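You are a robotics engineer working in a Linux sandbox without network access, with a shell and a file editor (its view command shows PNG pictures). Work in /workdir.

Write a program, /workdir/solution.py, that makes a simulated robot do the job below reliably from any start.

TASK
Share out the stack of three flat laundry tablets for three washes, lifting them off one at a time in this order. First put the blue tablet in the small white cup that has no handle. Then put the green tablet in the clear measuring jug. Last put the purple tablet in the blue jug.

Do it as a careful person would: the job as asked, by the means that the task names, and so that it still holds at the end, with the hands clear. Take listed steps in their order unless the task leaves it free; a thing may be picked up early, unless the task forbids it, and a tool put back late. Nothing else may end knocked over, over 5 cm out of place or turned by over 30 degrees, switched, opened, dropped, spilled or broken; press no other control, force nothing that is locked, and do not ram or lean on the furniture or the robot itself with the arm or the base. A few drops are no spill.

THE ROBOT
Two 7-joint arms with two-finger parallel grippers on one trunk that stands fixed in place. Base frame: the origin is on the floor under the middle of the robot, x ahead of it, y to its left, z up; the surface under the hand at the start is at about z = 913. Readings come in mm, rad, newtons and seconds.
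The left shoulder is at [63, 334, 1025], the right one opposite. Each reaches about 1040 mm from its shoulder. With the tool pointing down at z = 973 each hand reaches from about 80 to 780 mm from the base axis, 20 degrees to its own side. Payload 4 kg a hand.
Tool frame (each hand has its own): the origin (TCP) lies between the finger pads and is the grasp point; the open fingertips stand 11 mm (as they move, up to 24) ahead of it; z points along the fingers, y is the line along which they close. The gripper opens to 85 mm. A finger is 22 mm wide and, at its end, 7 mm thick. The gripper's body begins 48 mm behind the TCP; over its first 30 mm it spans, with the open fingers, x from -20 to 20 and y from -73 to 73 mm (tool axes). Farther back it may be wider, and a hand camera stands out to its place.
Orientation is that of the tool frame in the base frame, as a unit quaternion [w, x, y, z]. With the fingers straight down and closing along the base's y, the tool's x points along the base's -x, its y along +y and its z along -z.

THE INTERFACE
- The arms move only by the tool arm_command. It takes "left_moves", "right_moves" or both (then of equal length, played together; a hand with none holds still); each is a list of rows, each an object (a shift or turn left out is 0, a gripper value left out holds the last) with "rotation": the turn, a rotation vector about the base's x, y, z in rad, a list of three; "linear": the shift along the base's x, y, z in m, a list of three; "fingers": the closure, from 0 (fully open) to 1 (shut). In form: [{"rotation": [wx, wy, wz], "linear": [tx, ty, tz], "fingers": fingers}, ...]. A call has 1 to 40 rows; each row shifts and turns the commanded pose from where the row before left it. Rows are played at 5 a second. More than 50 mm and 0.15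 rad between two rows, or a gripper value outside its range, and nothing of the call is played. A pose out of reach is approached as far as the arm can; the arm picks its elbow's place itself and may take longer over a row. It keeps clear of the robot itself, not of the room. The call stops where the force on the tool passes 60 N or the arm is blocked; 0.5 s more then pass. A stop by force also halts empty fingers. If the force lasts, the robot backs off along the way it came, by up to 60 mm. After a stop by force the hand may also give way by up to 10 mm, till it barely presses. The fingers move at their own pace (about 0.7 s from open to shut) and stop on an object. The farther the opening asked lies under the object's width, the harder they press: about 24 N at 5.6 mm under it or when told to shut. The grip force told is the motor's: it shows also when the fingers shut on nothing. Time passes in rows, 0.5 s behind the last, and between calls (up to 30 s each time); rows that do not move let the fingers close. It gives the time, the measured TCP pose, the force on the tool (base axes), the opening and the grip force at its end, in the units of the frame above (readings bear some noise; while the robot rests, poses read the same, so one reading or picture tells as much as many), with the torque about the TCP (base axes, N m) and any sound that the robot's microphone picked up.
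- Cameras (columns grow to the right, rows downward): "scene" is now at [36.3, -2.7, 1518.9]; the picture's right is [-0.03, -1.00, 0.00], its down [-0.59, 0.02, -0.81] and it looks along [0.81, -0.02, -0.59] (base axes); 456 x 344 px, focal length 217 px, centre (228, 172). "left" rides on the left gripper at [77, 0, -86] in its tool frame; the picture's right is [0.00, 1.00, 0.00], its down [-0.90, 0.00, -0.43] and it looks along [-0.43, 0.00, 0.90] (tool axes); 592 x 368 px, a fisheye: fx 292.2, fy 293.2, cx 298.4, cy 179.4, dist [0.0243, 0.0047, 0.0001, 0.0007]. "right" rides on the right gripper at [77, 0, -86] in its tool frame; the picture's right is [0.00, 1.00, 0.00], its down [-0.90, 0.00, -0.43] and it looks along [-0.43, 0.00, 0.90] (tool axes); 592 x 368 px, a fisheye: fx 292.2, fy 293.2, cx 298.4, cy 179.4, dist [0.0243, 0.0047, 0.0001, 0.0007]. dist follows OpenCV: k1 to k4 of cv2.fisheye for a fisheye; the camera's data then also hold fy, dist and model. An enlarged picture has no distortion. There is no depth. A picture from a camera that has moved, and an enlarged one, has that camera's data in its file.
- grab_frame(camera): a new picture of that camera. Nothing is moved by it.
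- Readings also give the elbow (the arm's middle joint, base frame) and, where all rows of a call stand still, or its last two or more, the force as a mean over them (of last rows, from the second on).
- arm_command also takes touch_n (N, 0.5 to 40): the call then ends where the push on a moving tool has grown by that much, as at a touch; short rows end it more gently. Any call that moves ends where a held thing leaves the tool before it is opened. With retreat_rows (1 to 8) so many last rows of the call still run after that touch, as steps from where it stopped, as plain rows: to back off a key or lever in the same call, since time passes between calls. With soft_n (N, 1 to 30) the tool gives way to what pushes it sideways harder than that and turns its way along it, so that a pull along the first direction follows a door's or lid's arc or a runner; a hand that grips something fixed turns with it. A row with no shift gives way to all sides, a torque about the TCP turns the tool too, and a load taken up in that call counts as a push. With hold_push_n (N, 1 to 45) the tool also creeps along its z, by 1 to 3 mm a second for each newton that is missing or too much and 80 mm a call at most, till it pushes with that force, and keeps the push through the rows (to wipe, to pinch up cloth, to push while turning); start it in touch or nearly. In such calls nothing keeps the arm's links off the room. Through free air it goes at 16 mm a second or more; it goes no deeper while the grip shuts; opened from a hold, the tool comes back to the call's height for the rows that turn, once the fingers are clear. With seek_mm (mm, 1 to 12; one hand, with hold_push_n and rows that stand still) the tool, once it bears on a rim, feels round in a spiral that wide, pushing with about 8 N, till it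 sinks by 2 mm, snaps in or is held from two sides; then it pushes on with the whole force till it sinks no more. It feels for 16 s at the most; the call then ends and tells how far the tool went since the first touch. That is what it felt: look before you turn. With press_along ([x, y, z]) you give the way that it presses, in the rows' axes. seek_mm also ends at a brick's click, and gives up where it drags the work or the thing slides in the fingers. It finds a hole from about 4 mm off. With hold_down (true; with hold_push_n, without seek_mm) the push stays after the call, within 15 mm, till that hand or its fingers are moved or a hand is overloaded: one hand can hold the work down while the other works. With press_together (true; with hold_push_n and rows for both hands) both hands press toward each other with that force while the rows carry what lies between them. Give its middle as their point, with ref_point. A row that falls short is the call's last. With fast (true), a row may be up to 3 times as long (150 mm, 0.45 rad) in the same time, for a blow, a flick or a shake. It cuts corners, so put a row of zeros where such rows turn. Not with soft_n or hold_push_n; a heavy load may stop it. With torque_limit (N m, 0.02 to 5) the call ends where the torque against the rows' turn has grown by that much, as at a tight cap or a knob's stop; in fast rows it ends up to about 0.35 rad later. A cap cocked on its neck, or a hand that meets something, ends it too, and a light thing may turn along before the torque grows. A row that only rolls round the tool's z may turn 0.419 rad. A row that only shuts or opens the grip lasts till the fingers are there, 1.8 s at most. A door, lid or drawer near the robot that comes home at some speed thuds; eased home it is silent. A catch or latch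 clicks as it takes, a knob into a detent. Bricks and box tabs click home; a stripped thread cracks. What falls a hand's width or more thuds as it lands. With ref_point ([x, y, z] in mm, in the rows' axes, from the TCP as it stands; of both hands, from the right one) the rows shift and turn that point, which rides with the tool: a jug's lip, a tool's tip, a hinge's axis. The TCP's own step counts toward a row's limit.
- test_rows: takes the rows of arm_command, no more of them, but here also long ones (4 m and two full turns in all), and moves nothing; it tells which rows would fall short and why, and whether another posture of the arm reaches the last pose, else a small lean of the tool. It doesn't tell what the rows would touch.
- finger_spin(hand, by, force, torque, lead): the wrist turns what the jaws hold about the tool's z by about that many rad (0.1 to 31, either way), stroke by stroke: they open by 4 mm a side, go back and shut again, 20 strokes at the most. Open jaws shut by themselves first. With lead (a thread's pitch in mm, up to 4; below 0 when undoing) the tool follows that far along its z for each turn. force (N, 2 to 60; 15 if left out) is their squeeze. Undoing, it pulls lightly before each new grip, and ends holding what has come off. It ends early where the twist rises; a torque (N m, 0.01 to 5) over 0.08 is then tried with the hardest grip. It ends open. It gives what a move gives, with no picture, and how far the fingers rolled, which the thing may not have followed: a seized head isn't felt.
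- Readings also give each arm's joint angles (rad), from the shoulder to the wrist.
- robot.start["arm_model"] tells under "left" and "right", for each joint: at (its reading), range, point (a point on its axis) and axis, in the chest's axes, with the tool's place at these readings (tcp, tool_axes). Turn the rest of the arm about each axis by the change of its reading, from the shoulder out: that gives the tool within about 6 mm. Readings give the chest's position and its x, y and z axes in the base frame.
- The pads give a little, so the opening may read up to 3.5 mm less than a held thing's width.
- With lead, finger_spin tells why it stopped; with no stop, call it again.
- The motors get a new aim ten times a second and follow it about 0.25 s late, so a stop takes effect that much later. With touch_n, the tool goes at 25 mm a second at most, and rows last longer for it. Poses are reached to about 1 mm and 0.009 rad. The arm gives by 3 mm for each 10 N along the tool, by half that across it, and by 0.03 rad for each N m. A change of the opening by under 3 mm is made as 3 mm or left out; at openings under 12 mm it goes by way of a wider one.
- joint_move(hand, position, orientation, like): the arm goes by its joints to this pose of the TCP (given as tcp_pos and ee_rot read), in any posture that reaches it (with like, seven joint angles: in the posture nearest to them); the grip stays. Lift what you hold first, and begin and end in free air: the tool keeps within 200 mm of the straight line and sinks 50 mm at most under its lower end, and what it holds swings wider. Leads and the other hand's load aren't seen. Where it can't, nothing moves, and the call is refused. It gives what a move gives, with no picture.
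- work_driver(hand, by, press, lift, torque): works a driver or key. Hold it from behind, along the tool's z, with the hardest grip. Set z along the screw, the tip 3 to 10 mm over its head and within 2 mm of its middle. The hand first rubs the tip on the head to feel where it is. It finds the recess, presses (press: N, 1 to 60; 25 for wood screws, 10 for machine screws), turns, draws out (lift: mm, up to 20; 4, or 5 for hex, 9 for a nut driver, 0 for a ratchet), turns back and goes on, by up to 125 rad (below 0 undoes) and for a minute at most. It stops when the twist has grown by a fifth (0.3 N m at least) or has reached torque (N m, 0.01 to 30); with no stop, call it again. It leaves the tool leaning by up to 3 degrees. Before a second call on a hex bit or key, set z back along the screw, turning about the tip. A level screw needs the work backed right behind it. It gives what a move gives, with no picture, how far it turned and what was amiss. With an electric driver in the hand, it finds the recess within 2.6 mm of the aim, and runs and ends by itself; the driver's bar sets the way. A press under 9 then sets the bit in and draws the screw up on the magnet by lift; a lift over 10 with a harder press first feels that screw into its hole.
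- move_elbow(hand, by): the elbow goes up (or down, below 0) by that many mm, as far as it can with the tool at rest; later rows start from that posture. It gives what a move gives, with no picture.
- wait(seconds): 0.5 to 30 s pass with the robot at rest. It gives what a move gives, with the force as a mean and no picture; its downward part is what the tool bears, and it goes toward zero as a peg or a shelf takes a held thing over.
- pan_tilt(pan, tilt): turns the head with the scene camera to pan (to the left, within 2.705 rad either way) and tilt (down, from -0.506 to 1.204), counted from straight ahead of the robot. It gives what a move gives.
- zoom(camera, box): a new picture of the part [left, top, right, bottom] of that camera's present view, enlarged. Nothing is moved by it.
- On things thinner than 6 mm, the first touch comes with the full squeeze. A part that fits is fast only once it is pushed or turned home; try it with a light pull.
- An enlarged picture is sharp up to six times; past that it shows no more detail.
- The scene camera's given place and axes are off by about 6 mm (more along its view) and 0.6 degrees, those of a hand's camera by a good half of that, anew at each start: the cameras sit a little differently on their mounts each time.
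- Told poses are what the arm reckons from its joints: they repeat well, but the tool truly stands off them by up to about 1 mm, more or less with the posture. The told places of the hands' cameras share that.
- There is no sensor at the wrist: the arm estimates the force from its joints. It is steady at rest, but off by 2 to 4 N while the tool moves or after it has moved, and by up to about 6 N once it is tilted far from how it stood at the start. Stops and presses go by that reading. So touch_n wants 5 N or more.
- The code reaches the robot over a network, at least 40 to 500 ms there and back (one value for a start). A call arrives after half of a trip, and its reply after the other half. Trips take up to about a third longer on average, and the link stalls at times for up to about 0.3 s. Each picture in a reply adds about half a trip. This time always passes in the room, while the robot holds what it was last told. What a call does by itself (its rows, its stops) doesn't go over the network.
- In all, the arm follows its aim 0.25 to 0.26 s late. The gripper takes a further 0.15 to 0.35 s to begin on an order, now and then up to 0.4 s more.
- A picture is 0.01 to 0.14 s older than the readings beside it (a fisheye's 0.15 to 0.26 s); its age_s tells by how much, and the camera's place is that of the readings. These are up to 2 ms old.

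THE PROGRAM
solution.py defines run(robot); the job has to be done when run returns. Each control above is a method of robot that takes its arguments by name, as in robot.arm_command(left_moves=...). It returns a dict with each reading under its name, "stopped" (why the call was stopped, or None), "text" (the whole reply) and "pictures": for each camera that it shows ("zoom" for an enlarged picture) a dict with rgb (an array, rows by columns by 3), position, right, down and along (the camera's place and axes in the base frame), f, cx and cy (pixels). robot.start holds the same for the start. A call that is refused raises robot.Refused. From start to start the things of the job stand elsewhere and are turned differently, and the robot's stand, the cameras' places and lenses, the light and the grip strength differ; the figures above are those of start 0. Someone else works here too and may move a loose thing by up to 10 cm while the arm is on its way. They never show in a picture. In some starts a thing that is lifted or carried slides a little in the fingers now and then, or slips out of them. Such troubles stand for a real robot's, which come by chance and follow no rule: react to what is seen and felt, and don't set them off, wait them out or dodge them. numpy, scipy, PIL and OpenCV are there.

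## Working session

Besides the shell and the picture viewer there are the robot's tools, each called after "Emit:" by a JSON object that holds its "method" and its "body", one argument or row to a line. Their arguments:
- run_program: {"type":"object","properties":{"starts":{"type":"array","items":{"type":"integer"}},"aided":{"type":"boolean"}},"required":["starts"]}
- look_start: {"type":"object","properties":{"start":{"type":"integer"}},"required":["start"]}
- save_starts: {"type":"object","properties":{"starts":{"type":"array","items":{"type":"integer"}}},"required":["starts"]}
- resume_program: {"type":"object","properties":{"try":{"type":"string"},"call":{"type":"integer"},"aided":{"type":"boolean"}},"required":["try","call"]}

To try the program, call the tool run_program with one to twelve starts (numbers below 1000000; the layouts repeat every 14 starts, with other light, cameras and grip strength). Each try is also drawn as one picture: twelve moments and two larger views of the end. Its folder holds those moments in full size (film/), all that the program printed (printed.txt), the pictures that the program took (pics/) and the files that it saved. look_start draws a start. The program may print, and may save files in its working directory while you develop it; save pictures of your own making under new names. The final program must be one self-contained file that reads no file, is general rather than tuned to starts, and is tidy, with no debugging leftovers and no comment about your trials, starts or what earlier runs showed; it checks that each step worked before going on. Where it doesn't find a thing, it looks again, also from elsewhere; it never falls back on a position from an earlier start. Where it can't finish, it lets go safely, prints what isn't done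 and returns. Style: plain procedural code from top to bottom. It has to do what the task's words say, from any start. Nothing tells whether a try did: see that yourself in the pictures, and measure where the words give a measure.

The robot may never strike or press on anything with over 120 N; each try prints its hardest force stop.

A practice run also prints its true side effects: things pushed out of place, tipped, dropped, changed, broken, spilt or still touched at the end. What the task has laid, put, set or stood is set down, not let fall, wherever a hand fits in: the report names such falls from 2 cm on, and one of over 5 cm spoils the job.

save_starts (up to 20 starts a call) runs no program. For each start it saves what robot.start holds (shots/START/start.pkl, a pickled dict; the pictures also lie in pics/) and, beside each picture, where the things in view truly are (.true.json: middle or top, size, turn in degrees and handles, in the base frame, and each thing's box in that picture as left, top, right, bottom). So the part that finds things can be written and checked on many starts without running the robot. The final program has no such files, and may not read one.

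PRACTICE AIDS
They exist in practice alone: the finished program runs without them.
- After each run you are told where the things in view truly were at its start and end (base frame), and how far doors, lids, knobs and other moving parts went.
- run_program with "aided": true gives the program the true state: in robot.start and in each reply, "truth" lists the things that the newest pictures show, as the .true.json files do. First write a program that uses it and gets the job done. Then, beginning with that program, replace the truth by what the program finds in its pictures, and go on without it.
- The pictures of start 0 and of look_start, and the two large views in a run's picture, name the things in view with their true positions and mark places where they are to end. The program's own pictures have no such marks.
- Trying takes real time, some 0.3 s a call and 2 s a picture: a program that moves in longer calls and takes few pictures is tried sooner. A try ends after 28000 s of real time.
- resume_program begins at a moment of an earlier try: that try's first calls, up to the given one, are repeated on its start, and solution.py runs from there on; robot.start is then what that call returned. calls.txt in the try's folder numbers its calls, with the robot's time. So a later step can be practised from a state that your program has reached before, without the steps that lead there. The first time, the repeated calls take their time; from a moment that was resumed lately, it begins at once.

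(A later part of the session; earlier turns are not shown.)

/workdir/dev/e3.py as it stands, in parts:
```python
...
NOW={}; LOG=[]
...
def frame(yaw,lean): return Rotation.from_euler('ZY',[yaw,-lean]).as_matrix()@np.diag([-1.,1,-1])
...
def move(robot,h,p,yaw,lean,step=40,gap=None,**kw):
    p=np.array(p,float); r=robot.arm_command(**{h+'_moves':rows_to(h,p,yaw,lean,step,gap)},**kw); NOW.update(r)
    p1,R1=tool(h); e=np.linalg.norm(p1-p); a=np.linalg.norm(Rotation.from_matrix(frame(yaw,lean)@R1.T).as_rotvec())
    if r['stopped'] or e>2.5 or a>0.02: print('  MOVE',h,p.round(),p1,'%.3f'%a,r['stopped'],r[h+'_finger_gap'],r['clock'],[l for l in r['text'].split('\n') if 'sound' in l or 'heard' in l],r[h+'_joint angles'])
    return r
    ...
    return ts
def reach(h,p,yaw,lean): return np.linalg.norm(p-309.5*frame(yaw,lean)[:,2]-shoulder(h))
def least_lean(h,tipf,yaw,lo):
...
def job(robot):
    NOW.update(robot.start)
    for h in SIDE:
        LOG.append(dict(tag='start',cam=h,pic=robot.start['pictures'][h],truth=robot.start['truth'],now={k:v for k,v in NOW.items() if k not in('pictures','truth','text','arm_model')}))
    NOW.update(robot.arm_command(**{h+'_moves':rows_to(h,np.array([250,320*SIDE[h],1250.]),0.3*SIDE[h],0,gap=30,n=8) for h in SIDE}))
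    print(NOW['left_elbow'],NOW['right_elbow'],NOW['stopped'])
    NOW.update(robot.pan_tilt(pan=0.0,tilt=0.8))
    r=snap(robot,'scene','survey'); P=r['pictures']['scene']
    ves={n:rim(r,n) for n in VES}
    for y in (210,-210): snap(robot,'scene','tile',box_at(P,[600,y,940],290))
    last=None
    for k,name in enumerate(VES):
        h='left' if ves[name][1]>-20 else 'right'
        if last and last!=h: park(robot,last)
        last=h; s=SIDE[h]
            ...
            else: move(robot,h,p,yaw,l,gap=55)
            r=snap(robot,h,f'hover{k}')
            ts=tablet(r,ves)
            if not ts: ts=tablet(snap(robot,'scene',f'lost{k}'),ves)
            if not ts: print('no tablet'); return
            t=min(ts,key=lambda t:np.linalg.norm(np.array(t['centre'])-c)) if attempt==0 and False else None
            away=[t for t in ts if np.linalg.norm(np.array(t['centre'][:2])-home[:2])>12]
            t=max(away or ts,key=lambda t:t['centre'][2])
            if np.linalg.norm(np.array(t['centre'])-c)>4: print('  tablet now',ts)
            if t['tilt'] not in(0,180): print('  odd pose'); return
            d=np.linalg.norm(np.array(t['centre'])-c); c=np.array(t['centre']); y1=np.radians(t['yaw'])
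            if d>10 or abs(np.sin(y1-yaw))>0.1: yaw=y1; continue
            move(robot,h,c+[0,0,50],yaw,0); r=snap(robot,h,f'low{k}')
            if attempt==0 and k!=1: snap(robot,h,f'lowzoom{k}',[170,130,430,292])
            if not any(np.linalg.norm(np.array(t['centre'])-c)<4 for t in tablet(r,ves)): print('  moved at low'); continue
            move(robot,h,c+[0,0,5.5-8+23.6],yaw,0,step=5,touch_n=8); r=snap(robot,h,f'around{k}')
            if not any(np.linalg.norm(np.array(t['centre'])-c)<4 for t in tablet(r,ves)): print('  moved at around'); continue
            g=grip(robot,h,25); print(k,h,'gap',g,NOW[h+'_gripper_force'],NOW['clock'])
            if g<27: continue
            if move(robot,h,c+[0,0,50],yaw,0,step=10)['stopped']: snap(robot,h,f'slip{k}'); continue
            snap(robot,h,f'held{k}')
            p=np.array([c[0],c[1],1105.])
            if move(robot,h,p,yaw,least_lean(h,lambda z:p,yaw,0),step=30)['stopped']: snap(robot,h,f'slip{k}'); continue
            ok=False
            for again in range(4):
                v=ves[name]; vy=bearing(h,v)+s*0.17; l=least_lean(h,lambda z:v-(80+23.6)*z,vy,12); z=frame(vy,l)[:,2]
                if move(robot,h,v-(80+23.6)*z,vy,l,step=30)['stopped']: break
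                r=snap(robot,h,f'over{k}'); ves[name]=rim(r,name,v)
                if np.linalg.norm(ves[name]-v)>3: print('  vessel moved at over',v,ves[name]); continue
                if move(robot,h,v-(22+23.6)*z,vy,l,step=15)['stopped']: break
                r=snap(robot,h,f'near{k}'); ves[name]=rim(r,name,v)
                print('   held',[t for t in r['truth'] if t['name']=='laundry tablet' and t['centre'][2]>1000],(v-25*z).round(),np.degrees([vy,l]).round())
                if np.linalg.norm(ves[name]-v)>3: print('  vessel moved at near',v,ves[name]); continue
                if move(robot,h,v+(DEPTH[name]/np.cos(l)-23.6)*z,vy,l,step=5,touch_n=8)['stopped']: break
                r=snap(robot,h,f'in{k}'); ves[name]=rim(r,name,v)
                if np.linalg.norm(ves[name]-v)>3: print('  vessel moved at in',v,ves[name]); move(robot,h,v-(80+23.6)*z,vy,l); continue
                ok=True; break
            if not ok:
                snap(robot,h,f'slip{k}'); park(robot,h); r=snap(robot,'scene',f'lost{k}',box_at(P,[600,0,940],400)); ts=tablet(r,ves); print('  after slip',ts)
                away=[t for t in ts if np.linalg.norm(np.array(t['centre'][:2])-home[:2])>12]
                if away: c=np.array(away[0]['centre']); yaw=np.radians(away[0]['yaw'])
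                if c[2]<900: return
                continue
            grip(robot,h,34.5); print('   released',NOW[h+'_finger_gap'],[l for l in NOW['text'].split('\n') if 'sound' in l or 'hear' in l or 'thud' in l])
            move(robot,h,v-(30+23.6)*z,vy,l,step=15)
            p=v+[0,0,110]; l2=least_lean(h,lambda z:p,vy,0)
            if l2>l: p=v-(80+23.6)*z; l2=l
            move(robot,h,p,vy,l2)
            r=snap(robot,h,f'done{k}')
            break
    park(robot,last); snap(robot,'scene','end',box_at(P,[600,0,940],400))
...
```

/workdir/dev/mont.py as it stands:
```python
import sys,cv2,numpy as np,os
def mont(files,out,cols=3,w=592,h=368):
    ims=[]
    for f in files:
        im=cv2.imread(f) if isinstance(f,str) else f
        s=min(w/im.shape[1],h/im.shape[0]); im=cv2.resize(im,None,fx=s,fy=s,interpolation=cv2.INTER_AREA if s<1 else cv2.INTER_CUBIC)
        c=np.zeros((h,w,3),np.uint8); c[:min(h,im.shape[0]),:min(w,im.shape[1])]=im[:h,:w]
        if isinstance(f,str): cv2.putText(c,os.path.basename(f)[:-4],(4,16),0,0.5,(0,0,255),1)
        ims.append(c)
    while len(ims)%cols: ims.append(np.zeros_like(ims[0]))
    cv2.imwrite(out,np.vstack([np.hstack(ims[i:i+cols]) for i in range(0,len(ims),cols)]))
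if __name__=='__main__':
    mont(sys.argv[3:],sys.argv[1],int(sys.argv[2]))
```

Emit:
{"method": "run_program", "body": {
  "starts": [0,10,11,12],
  "aided": true
}}

```text
start 0: the program ran to its end; ended at 76 s after 70 calls; force stops 0; side effects: none; picture: runs/004_start0/film.png
truly, at the start (base frame, mm): laundry tablet middle [530.0, 20.0, 940.0], turned 180.0 degrees; dosing cup middle [850.0, 248.0, 972.0], turned 180.0 degrees; laundry tablet middle [530.0, 20.0, 929.0], turned 180.0 degrees; measuring jug middle [771.0, 10.0, 968.0], turned -154.0 degrees; laundry tablet middle [530.0, 20.0, 918.0], turned 180.0 degrees; catch jug middle [789.0, -205.0, 973.0], turned -36.0 degrees
truly, at the end (base frame, mm): dosing cup middle [849.0, 247.0, 972.0], turned -179.0 degrees; laundry tablet middle [800.0, 9.0, 932.0], turned 44.0 degrees; measuring jug middle [772.0, 10.0, 968.0], turned -154.0 degrees; laundry tablet middle [759.0, -192.0, 922.0], turned 29.0 degrees; catch jug middle [789.0, -206.0, 973.0], turned -36.0 degrees
truly, parts that move: cold tap handle turns from 0 (shut) to 180 (open) degrees: 0 at the start, 0 to 0 on the way, 0 at the end; detergent drawer slides from 0 (shut) to 150 (open) mm: 0 at the start, 0 to 0 on the way, 0 at the end; washer spin speed button slides from 0 (shut) to 3 (open) mm: -0 at the start, -0 to -0 on the way, -0 at the end; washer extra rinse button slides from 0 (shut) to 3 (open) mm: -0 at the start, -0 to -0 on the way, -0 at the end; stain remover trigger turns from 0 (shut) to 24 (open) degrees: -0 at the start, -0 to -0 on the way, -0 at the end; hot tap handle turns from 0 (shut) to 180 (open) degrees: 0 at the start, 0 to 0 on the way, 0 at the end
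[-31.1, 387.0, 1431.9] [-31.8, -366.0, 1434.0] None
0 left gap 30.0 18.2 12.1
   held [{'name': 'laundry tablet', 'centre': [839.0, 248.0, 1052.0], 'size': [40.0, 30.0, 11.0], 'yaw': -176.0, 'tilt': 28, 'foot_top_z': [1037.0, 1066.0]}] [ 838.  247. 1053.] [ 4. 28.]
   released 34.0 []
1 left gap 30.0 18.8 34.1
   held [{'name': 'laundry tablet', 'centre': [778.0, 22.0, 1041.0], 'size': [40.0, 30.0, 11.0], 'yaw': 167.0, 'tilt': 29, 'foot_top_z': [1027.0, 1056.0]}] [ 778.   22. 1045.] [-14.  28.]
   released 34.0 ['heard: thud']
2 right gap 30.0 18.5 59.9
   held [{'name': 'laundry tablet', 'centre': [764.0, -194.0, 1056.0], 'size': [40.0, 30.0, 11.0], 'yaw': -179.0, 'tilt': 20, 'foot_top_z': [1044.0, 1068.0]}] [ 764. -193. 1056.] [ 1. 20.]
   released 34.0 ['heard: thud']

start 10: the program ran to its end; ended at 94 s after 67 calls; force stops 0; side effects: none; picture: runs/004_start10/film.png
truly, at the start (base frame, mm): laundry tablet middle [480.0, -180.0, 940.0], turned 180.0 degrees; dosing cup middle [710.0, 168.0, 972.0], turned 55.0 degrees; laundry tablet middle [480.0, -180.0, 929.0], turned 180.0 degrees; measuring jug middle [670.0, -252.0, 968.0], turned 134.0 degrees; laundry tablet middle [480.0, -180.0, 918.0], turned 180.0 degrees; catch jug middle [429.0, -322.0, 973.0], turned 150.0 degrees; cold tap handle middle [724.0, 90.0, 1038.0], turned to 0.0 degrees (shut 0.0, open 180.0); sink plug middle [688.0, 48.0, 925.0], turned -150.0 degrees
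truly, at the end (base frame, mm): laundry tablet middle [709.0, 168.0, 922.0], turned -135.0 degrees; dosing cup middle [710.0, 169.0, 972.0], turned 56.0 degrees; laundry tablet middle [684.0, -260.0, 922.0], turned -91.0 degrees; measuring jug middle [670.0, -252.0, 968.0], turned 134.0 degrees; laundry tablet middle [447.0, -335.0, 922.0], turned -3.0 degrees; catch jug middle [438.0, -325.0, 973.0], turned 149.0 degrees; sink plug middle [688.0, 48.0, 925.0], turned -150.0 degrees; cold tap handle middle [724.0, 90.0, 1038.0], turned to 0.0 degrees (shut 0.0, open 180.0); detergent drawer middle [317.0, -290.0, 736.0], slid to 0.0 (shut 0.0, open 150.0)
truly, parts that move: cold tap handle turns from 0 (shut) to 180 (open) degrees: 0 at the start, 0 to 0 on the way, 0 at the end; detergent drawer slides from 0 (shut) to 150 (open) mm: 0 at the start, 0 to 0 on the way, 0 at the end; washer spin speed button slides from 0 (shut) to 3 (open) mm: -0 at the start, -0 to -0 on the way, -0 at the end; washer extra rinse button slides from 0 (shut) to 3 (open) mm: -0 at the start, -0 to -0 on the way, -0 at the end; stain remover trigger turns from 0 (shut) to 24 (open) degrees: -0 at the start, -0 to -0 on the way, -0 at the end; hot tap handle turns from 0 (shut) to 180 (open) degrees: 0 at the start, 0 to 0 on the way, 0 at the end
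[-32.8, 371.1, 1432.8] [31.1, -489.9, 1412.8] None
  MOVE left [ 480. -180.  990.] [ 479.8 -180.4  992.7] 0.006 None 54.7 11.7 [] [0.817, 0.988, -0.295, 0.464, 0.243, 1.7, 2.19]
0 left gap 30.0 20.3 17.9
   held [{'name': 'laundry tablet', 'centre': [703.0, 169.0, 1055.0], 'size': [40.0, 30.0, 11.0], 'yaw': 175.0, 'tilt': 14, 'foot_top_z': [1044.0, 1065.0]}] [ 704.  168. 1055.] [-5. 14.]
   released 33.8 ['heard: thud']
1 right gap 30.0 20.5 50.2
   held [{'name': 'laundry tablet', 'centre': [678.0, -267.0, 1047.0], 'size': [40.0, 30.0, 11.0], 'yaw': 176.0, 'tilt': 12, 'foot_top_z': [1038.0, 1057.0]}] [ 679. -266. 1047.] [-4. 12.]
   released 33.8 []
2 right gap 30.0 20.4 79.2
  vessel moved at over [ 446.32050808 -332.         1033.        ] [ 455.32050808 -335.         1033.        ]
  MOVE right [ 434. -331. 1134.] [ 425.8 -328.3 1133.8] 0.006 stopped in row 1 (right hand): the held thing left the tool; the commanded pose is now the measured one 25.1 87.3 [] [0.265, -0.033, 0.22, 1.63, 0.051, 1.34, 2.923]
  after slip []
no tablet

start 11: the program ran to its end; ended at 90 s after 76 calls; force stops 0; side effects: none; picture: runs/004_start11/film.png
truly, at the start (base frame, mm): laundry tablet middle [480.0, 20.0, 940.0], turned 180.0 degrees; dosing cup middle [780.0, 166.0, 972.0], turned -1.0 degrees; laundry tablet middle [480.0, 20.0, 929.0], turned 180.0 degrees; measuring jug middle [651.0, 130.0, 968.0], turned -171.0 degrees; laundry tablet middle [480.0, 20.0, 918.0], turned 180.0 degrees; catch jug middle [766.0, -176.0, 973.0], turned 9.0 degrees
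truly, at the end (base frame, mm): dosing cup middle [782.0, 165.0, 972.0], turned -1.0 degrees; laundry tablet middle [669.0, 121.0, 922.0], turned 125.0 degrees; measuring jug middle [651.0, 129.0, 968.0], turned -171.0 degrees; laundry tablet middle [760.0, -185.0, 932.0], turned 80.0 degrees; catch jug middle [766.0, -176.0, 973.0], turned 9.0 degrees
truly, parts that move: cold tap handle turns from 0 (shut) to 180 (open) degrees: 0 at the start, 0 to 0 on the way, 0 at the end; detergent drawer slides from 0 (shut) to 150 (open) mm: 0 at the start, 0 to 0 on the way, 0 at the end; washer spin speed button slides from 0 (shut) to 3 (open) mm: -0 at the start, -0 to -0 on the way, -0 at the end; washer extra rinse button slides from 0 (shut) to 3 (open) mm: -0 at the start, -0 to -0 on the way, -0 at the end; stain remover trigger turns from 0 (shut) to 24 (open) degrees: -0 at the start, -0 to -0 on the way, -0 at the end; hot tap handle turns from 0 (shut) to 180 (open) degrees: 0 at the start, 0 to 0 on the way, 0 at the end
[-35.0, 373.0, 1433.1] [-36.0, -366.9, 1433.0] None
0 left gap 29.9 18.9 14.2
   held [{'name': 'laundry tablet', 'centre': [770.0, 167.0, 1054.0], 'size': [40.0, 30.0, 11.0], 'yaw': 177.0, 'tilt': 22, 'foot_top_z': [1041.0, 1066.0]}] [ 771.  167. 1054.] [-3. 22.]
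   released 34.1 ['heard: thud']
1 left gap 29.9 18.6 38.3
   held [{'name': 'laundry tablet', 'centre': [665.0, 133.0, 1047.0], 'size': [40.0, 30.0, 11.0], 'yaw': 171.0, 'tilt': 12, 'foot_top_z': [1038.0, 1057.0]}] [ 666.  134. 1047.] [-9. 12.]
   released 34.1 ['heard: thud']
  moved at low
  tablet now [{'name': 'laundry tablet', 'centre': [577.0, 8.0, 918.0], 'size': [40.0, 30.0, 11.0], 'yaw': 179.0, 'tilt': 0, 'foot_top_z': [913.0, 924.0]}]
2 right gap 29.9 19.1 70.7
   held [{'name': 'laundry tablet', 'centre': [739.0, -179.0, 1056.0], 'size': [40.0, 30.0, 11.0], 'yaw': -176.0, 'tilt': 18, 'foot_top_z': [1045.0, 1067.0]}] [ 739. -180. 1057.] [ 3. 18.]
   released 34.1 ['heard: thud']

start 12: the program ran to its end; ended at 74 s after 70 calls; force stops 0; side effects: none; picture: runs/004_start12/film.png
truly, at the start (base frame, mm): laundry tablet middle [480.0, -30.0, 940.0], turned 180.0 degrees; dosing cup middle [703.0, 300.0, 972.0], turned -170.0 degrees; laundry tablet middle [480.0, -30.0, 929.0], turned 180.0 degrees; measuring jug middle [768.0, -19.0, 968.0], turned -39.0 degrees; laundry tablet middle [480.0, -30.0, 918.0], turned 180.0 degrees; catch jug middle [488.0, -389.0, 973.0], turned 156.0 degrees; cold tap handle middle [724.0, 240.0, 1038.0], turned to 0.0 degrees (shut 0.0, open 180.0)
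truly, at the end (base frame, mm): dosing cup middle [703.0, 300.0, 972.0], turned -170.0 degrees; laundry tablet middle [755.0, 0.0, 922.0], turned -18.0 degrees; measuring jug middle [769.0, -20.0, 968.0], turned -40.0 degrees; laundry tablet middle [520.0, -394.0, 932.0], turned -115.0 degrees; catch jug middle [488.0, -389.0, 973.0], turned 156.0 degrees
truly, parts that move: cold tap handle turns from 0 (shut) to 180 (open) degrees: 0 at the start, 0 to 0 on the way, -0 at the end; detergent drawer slides from 0 (shut) to 150 (open) mm: 0 at the start, 0 to 0 on the way, 0 at the end; washer spin speed button slides from 0 (shut) to 3 (open) mm: -0 at the start, -0 to -0 on the way, -0 at the end; washer extra rinse button slides from 0 (shut) to 3 (open) mm: -0 at the start, -0 to -0 on the way, -0 at the end; stain remover trigger turns from 0 (shut) to 24 (open) degrees: -0 at the start, -0 to -0 on the way, -0 at the end; hot tap handle turns from 0 (shut) to 180 (open) degrees: 0 at the start, 0 to 0 on the way, 0 at the end; washer start button slides from 0 (shut) to 3 (open) mm: -0 at the start, -0 to -0 on the way, -0 at the end; washer programme dial turns from 0 (shut) to 300 (open) degrees: 0 at the start, 0 to 0 on the way, 0 at the end
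[-36.1, 359.0, 1434.0] [-34.9, -369.9, 1433.0] None
0 left gap 30.0 18.5 13.0
   held [{'name': 'laundry tablet', 'centre': [697.0, 299.0, 1055.0], 'size': [40.0, 30.0, 11.0], 'yaw': -173.0, 'tilt': 12, 'foot_top_z': [1045.0, 1064.0]}] [ 698.  299. 1055.] [ 7. 12.]
   released 34.1 ['heard: thud']
1 left gap 30.0 21.1 34.7
   held [{'name': 'laundry tablet', 'centre': [743.0, -4.0, 1047.0], 'size': [40.0, 30.0, 11.0], 'yaw': 164.0, 'tilt': 24, 'foot_top_z': [1033.0, 1060.0]}] [ 743.   -4. 1046.] [-17.  24.]
   released 34.1 []
2 right gap 30.0 19.1 58.2
   held [{'name': 'laundry tablet', 'centre': [501.0, -395.0, 1057.0], 'size': [40.0, 30.0, 11.0], 'yaw': 162.0, 'tilt': 12, 'foot_top_z': [1048.0, 1067.0]}] [ 501. -396. 1057.] [-18.  12.]
   released 34.1 ['heard: thud']
```

```bash
cd /workdir; ls runs runs/004_start10; python3 -c "
import pickle,sys,cv2
sys.path.insert(0,'dev')
from mont import mont
L=pickle.load(open('runs/004_start10/log.pkl','rb'))
ims=[]
for e in L:
    j=[t['centre'] for t in e['truth'] if t['name']=='catch jug']
    print(e['tag'],e['cam'],e['now']['clock'],j,[(t['centre'],t['tilt']) for t in e['truth'] if t['name']=='laundry tablet'])
    if e['tag'] in('survey','tile','hover2','lowzoom2','around2','held2','over2','slip2'):
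        im=e['pic']['rgb'][:,:,::-1].copy(); cv2.putText(im,e['tag'],(4,16),0,0.5,(0,0,255),1); ims.append(im)
mont(ims,'view/a.png',3)
"
```

```text
runs:
002_start8
003_start12
004_start0
004_start10
004_start11
004_start12

runs/004_start10:
calls.txt
film
film.png
log.pkl
pics
printed.txt
solution.py
start left 0.0 [[429.0, -322.0, 973.0]] [([480.0, -180.0, 940.0], 0), ([480.0, -180.0, 929.0], 0), ([480.0, -180.0, 918.0], 0)]
start right 0.0 [[429.0, -322.0, 973.0]] [([480.0, -180.0, 940.0], 0), ([480.0, -180.0, 929.0], 0), ([480.0, -180.0, 918.0], 0)]
survey scene 4.0 [[429.0, -322.0, 973.0]] [([480.0, -180.0, 940.0], 0), ([480.0, -180.0, 929.0], 0), ([480.0, -180.0, 918.0], 0)]
tile scene 4.0 [[429.0, -322.0, 973.0]] [([480.0, -180.0, 940.0], 0), ([480.0, -180.0, 929.0], 0), ([480.0, -180.0, 918.0], 0)]
tile scene 4.0 [[429.0, -322.0, 973.0]] [([480.0, -180.0, 940.0], 0), ([480.0, -180.0, 929.0], 0), ([480.0, -180.0, 918.0], 0)]
hover0 left 9.7 [[429.0, -322.0, 973.0]] [([480.0, -180.0, 940.0], 0), ([480.0, -180.0, 929.0], 0), ([480.0, -180.0, 918.0], 0)]
low0 left 11.7 [[429.0, -322.0, 973.0]] [([480.0, -180.0, 940.0], 0), ([480.0, -180.0, 929.0], 0), ([480.0, -180.0, 918.0], 0)]
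lowzoom0 left 11.7 [[429.0, -322.0, 973.0]] [([480.0, -180.0, 940.0], 0), ([480.0, -180.0, 929.0], 0), ([480.0, -180.0, 918.0], 0)]
around0 left 15.0 [[429.0, -322.0, 973.0]] [([480.0, -180.0, 940.0], 0), ([480.0, -180.0, 929.0], 0), ([480.0, -180.0, 918.0], 0)]
held0 left 19.6 [[429.0, -322.0, 973.0]] [([480.0, -180.0, 970.0], 0), ([480.0, -180.0, 929.0], 0), ([480.0, -180.0, 918.0], 0)]
over0 left 25.5 [[429.0, -322.0, 973.0]] [([689.0, 169.0, 1111.0], 14), ([480.0, -180.0, 929.0], 0), ([480.0, -180.0, 918.0], 0)]
near0 left 27.7 [[429.0, -322.0, 973.0]] [([703.0, 169.0, 1055.0], 14), ([480.0, -180.0, 929.0], 0), ([480.0, -180.0, 918.0], 0)]
in0 left 30.7 [[429.0, -322.0, 973.0]] [([712.0, 168.0, 1019.0], 14), ([480.0, -180.0, 929.0], 0), ([480.0, -180.0, 918.0], 0)]
done0 left 35.5 [[429.0, -322.0, 973.0]] [([709.0, 168.0, 922.0], 0), ([480.0, -180.0, 929.0], 0), ([480.0, -180.0, 918.0], 0)]
hover1 right 42.4 [[429.0, -322.0, 973.0]] [([709.0, 168.0, 922.0], 0), ([480.0, -180.0, 929.0], 0), ([480.0, -180.0, 918.0], 0)]
low1 right 44.6 [[429.0, -322.0, 973.0]] [([709.0, 168.0, 922.0], 0), ([480.0, -180.0, 929.0], 0), ([480.0, -180.0, 918.0], 0)]
around1 right 47.3 [[429.0, -322.0, 973.0]] [([709.0, 168.0, 922.0], 0), ([480.0, -180.0, 929.0], 0), ([480.0, -180.0, 918.0], 0)]
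held1 right 51.7 [[429.0, -322.0, 973.0]] [([709.0, 168.0, 922.0], 0), ([480.0, -180.0, 958.0], 0), ([480.0, -180.0, 918.0], 0)]
over1 right 56.6 [[429.0, -322.0, 973.0]] [([709.0, 168.0, 922.0], 0), ([666.0, -266.0, 1102.0], 12), ([480.0, -180.0, 918.0], 0)]
near1 right 58.8 [[429.0, -322.0, 973.0]] [([709.0, 168.0, 922.0], 0), ([678.0, -267.0, 1047.0], 12), ([480.0, -180.0, 918.0], 0)]
in1 right 62.0 [[429.0, -322.0, 973.0]] [([709.0, 168.0, 922.0], 0), ([686.0, -266.0, 1010.0], 12), ([480.0, -180.0, 918.0], 0)]
done1 right 66.9 [[429.0, -322.0, 973.0]] [([709.0, 168.0, 922.0], 0), ([684.0, -260.0, 922.0], 0), ([480.0, -180.0, 918.0], 0)]
hover2 right 70.2 [[429.0, -322.0, 973.0]] [([709.0, 168.0, 922.0], 0), ([684.0, -260.0, 922.0], 0), ([480.0, -180.0, 918.0], 0)]
low2 right 73.2 [[429.0, -322.0, 973.0]] [([709.0, 168.0, 922.0], 0), ([684.0, -260.0, 922.0], 0), ([480.0, -180.0, 918.0], 0)]
lowzoom2 right 73.2 [[429.0, -322.0, 973.0]] [([709.0, 168.0, 922.0], 0), ([480.0, -180.0, 918.0], 0)]
around2 right 76.3 [[429.0, -322.0, 973.0]] [([709.0, 168.0, 922.0], 0), ([480.0, -180.0, 918.0], 0)]
held2 right 80.7 [[429.0, -322.0, 973.0]] [([709.0, 168.0, 922.0], 0), ([479.0, -181.0, 948.0], 0)]
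over2 right 86.1 [[438.0, -325.0, 973.0]] [([709.0, 168.0, 922.0], 0), ([684.0, -260.0, 922.0], 0), ([448.0, -337.0, 927.0], 14)]
slip2 right 87.3 [[438.0, -325.0, 973.0]] [([709.0, 168.0, 922.0], 0), ([684.0, -260.0, 922.0], 0), ([447.0, -335.0, 922.0], 0)]
lost2 scene 89.8 [[438.0, -325.0, 973.0]] [([709.0, 168.0, 922.0], 0), ([684.0, -260.0, 922.0], 0), ([447.0, -335.0, 922.0], 0)]
hover2 right 92.9 [[438.0, -325.0, 973.0]] [([709.0, 168.0, 922.0], 0), ([684.0, -260.0, 922.0], 0), ([447.0, -335.0, 922.0], 0)]
lost2 scene 92.9 [[438.0, -325.0, 973.0]] [([709.0, 168.0, 922.0], 0), ([684.0, -260.0, 922.0], 0), ([447.0, -335.0, 922.0], 0)]
```

View /workdir/view/a.png

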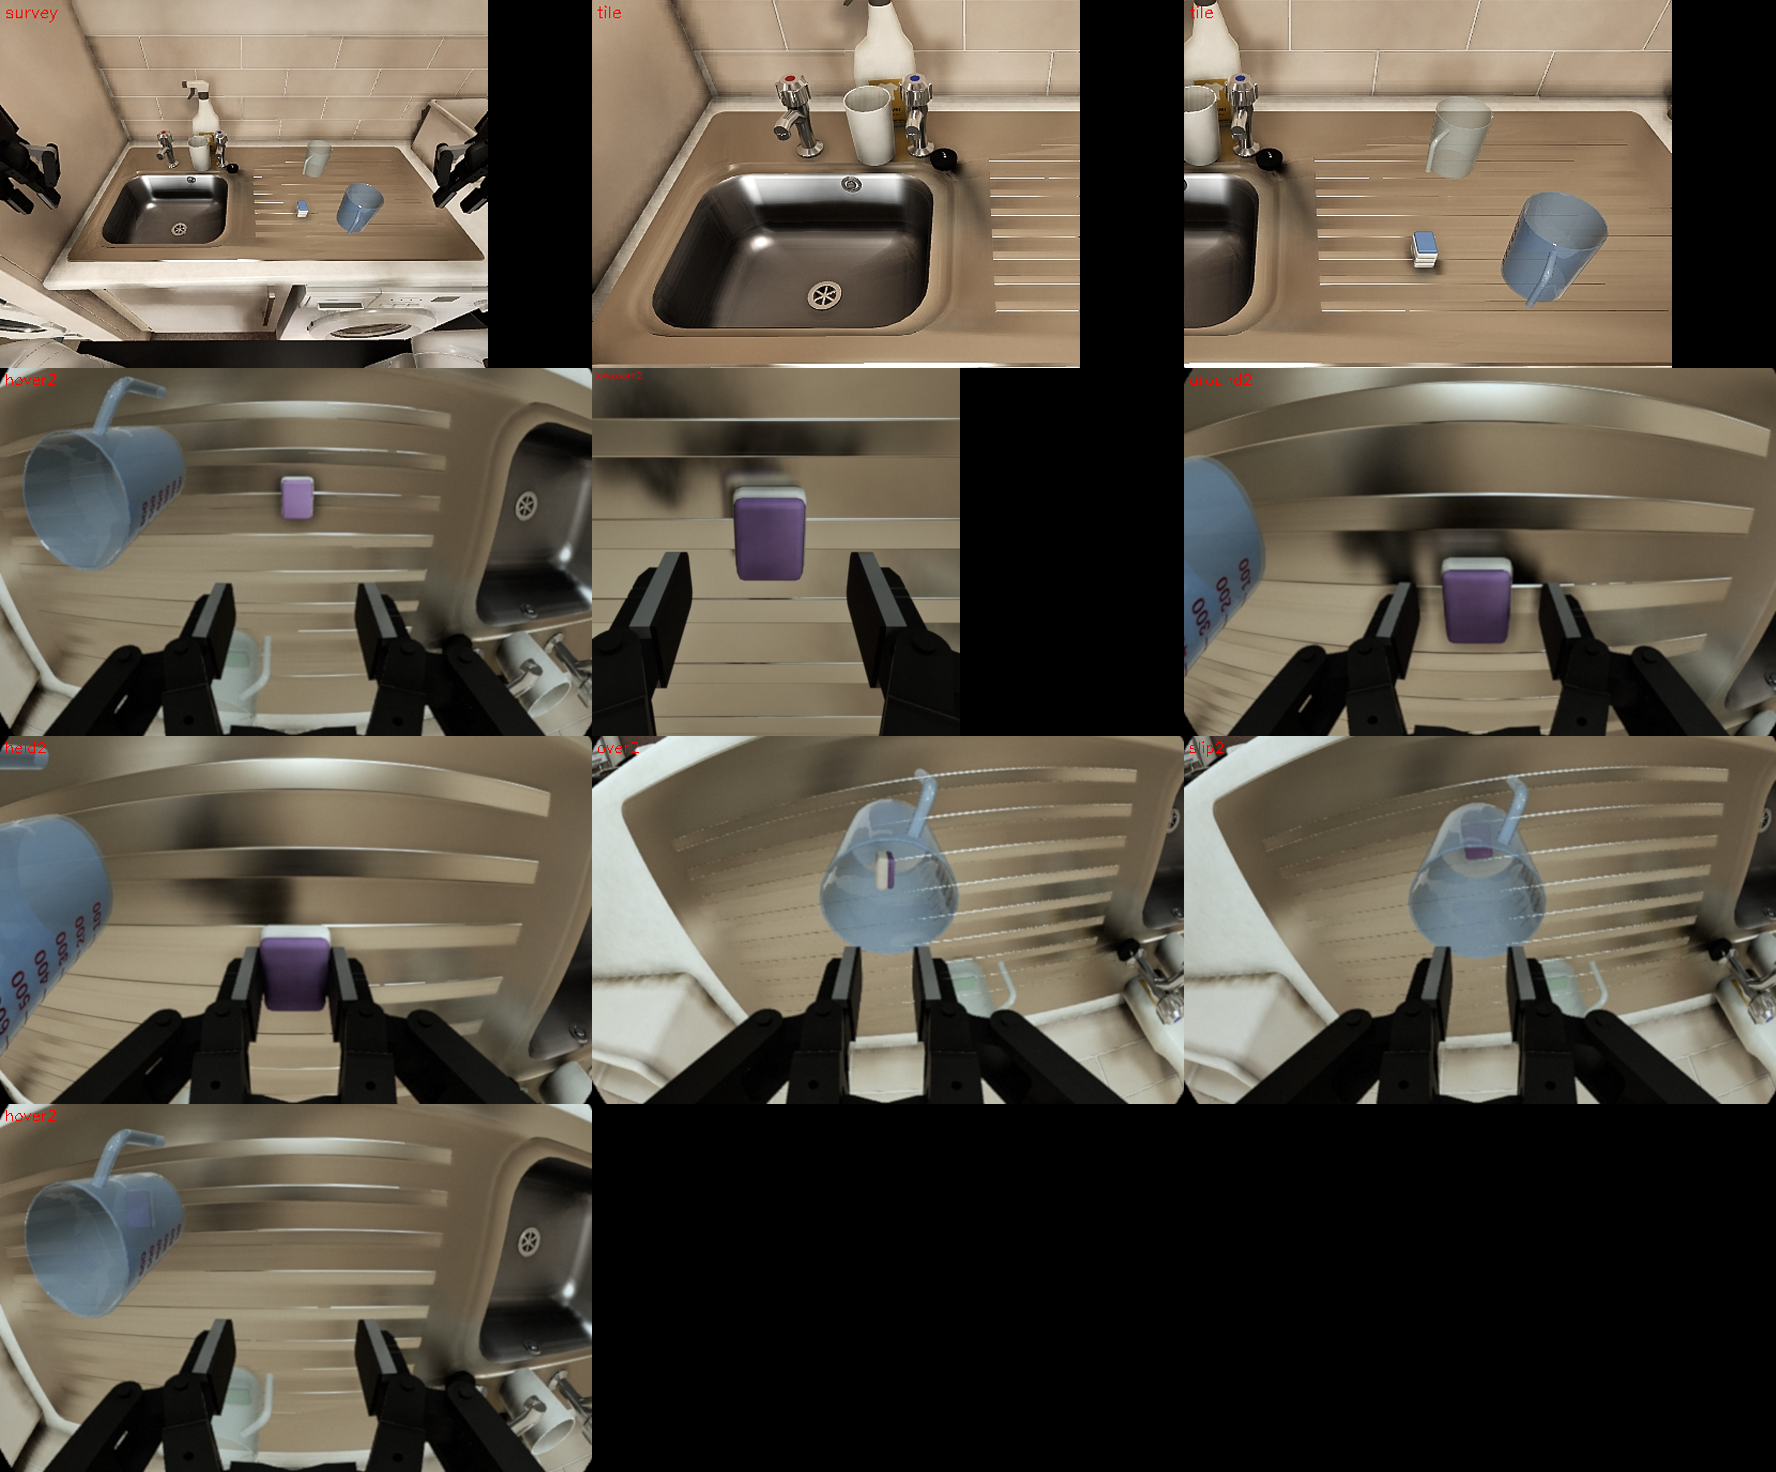

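```bash
cd /workdir; python3 - <<'EOF'
s=open('dev/e3.py').read()
s=s.replace("""                print('   held',[t for t in r['truth'] if t['name']=='laundry tablet' and t['centre'][2]>1000],(v-25*z).round(),np.degrees([vy,l]).round())\n""","""                d=[((np.array(t['centre'])-(v-24.5*z))@frame(vy,l)).round().tolist()+[t['tilt']-round(np.degrees(l))] for t in r['truth'] if t['name']=='laundry tablet' and t['centre'][2]>1000]
                if not d or np.abs(d[0]).max()>2: print('   held off',d)\n""")
s=s.replace("""; print('   released',NOW[h+'_finger_gap'],[l for l in NOW['text'].split('\\n') if 'sound' in l or 'hear' in l or 'thud' in l])""","")
s=s.replace("    print(NOW['left_elbow'],NOW['right_elbow'],NOW['stopped'])\n","")
s=s.replace("print(k,h,'gap',g,NOW[h+'_gripper_force'],NOW['clock'])","print(k,h,g,NOW[h+'_gripper_force'],NOW['clock'],end='; ')")
s=s.replace("print('  tablet now',ts)","print('  tablet now',brief(ts))").replace("print('  after slip',ts)","print('  after slip',brief(ts))")
s=s.replace("def reach(","def brief(ts): return [(t['centre'],t['yaw'],t['tilt']) for t in ts]\ndef reach(")
s=s.replace("                if c[2]<900: return\n","                if c[2]<900: return\n                if len(ts)<3-k: print('in a vessel?'); break\n")
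s=s.replace(",r[h+'_joint angles'])",")")
open('dev/e3.py','w').write(s)
EOF
cp dev/e3.py solution.py
```

```text
(no output)
```

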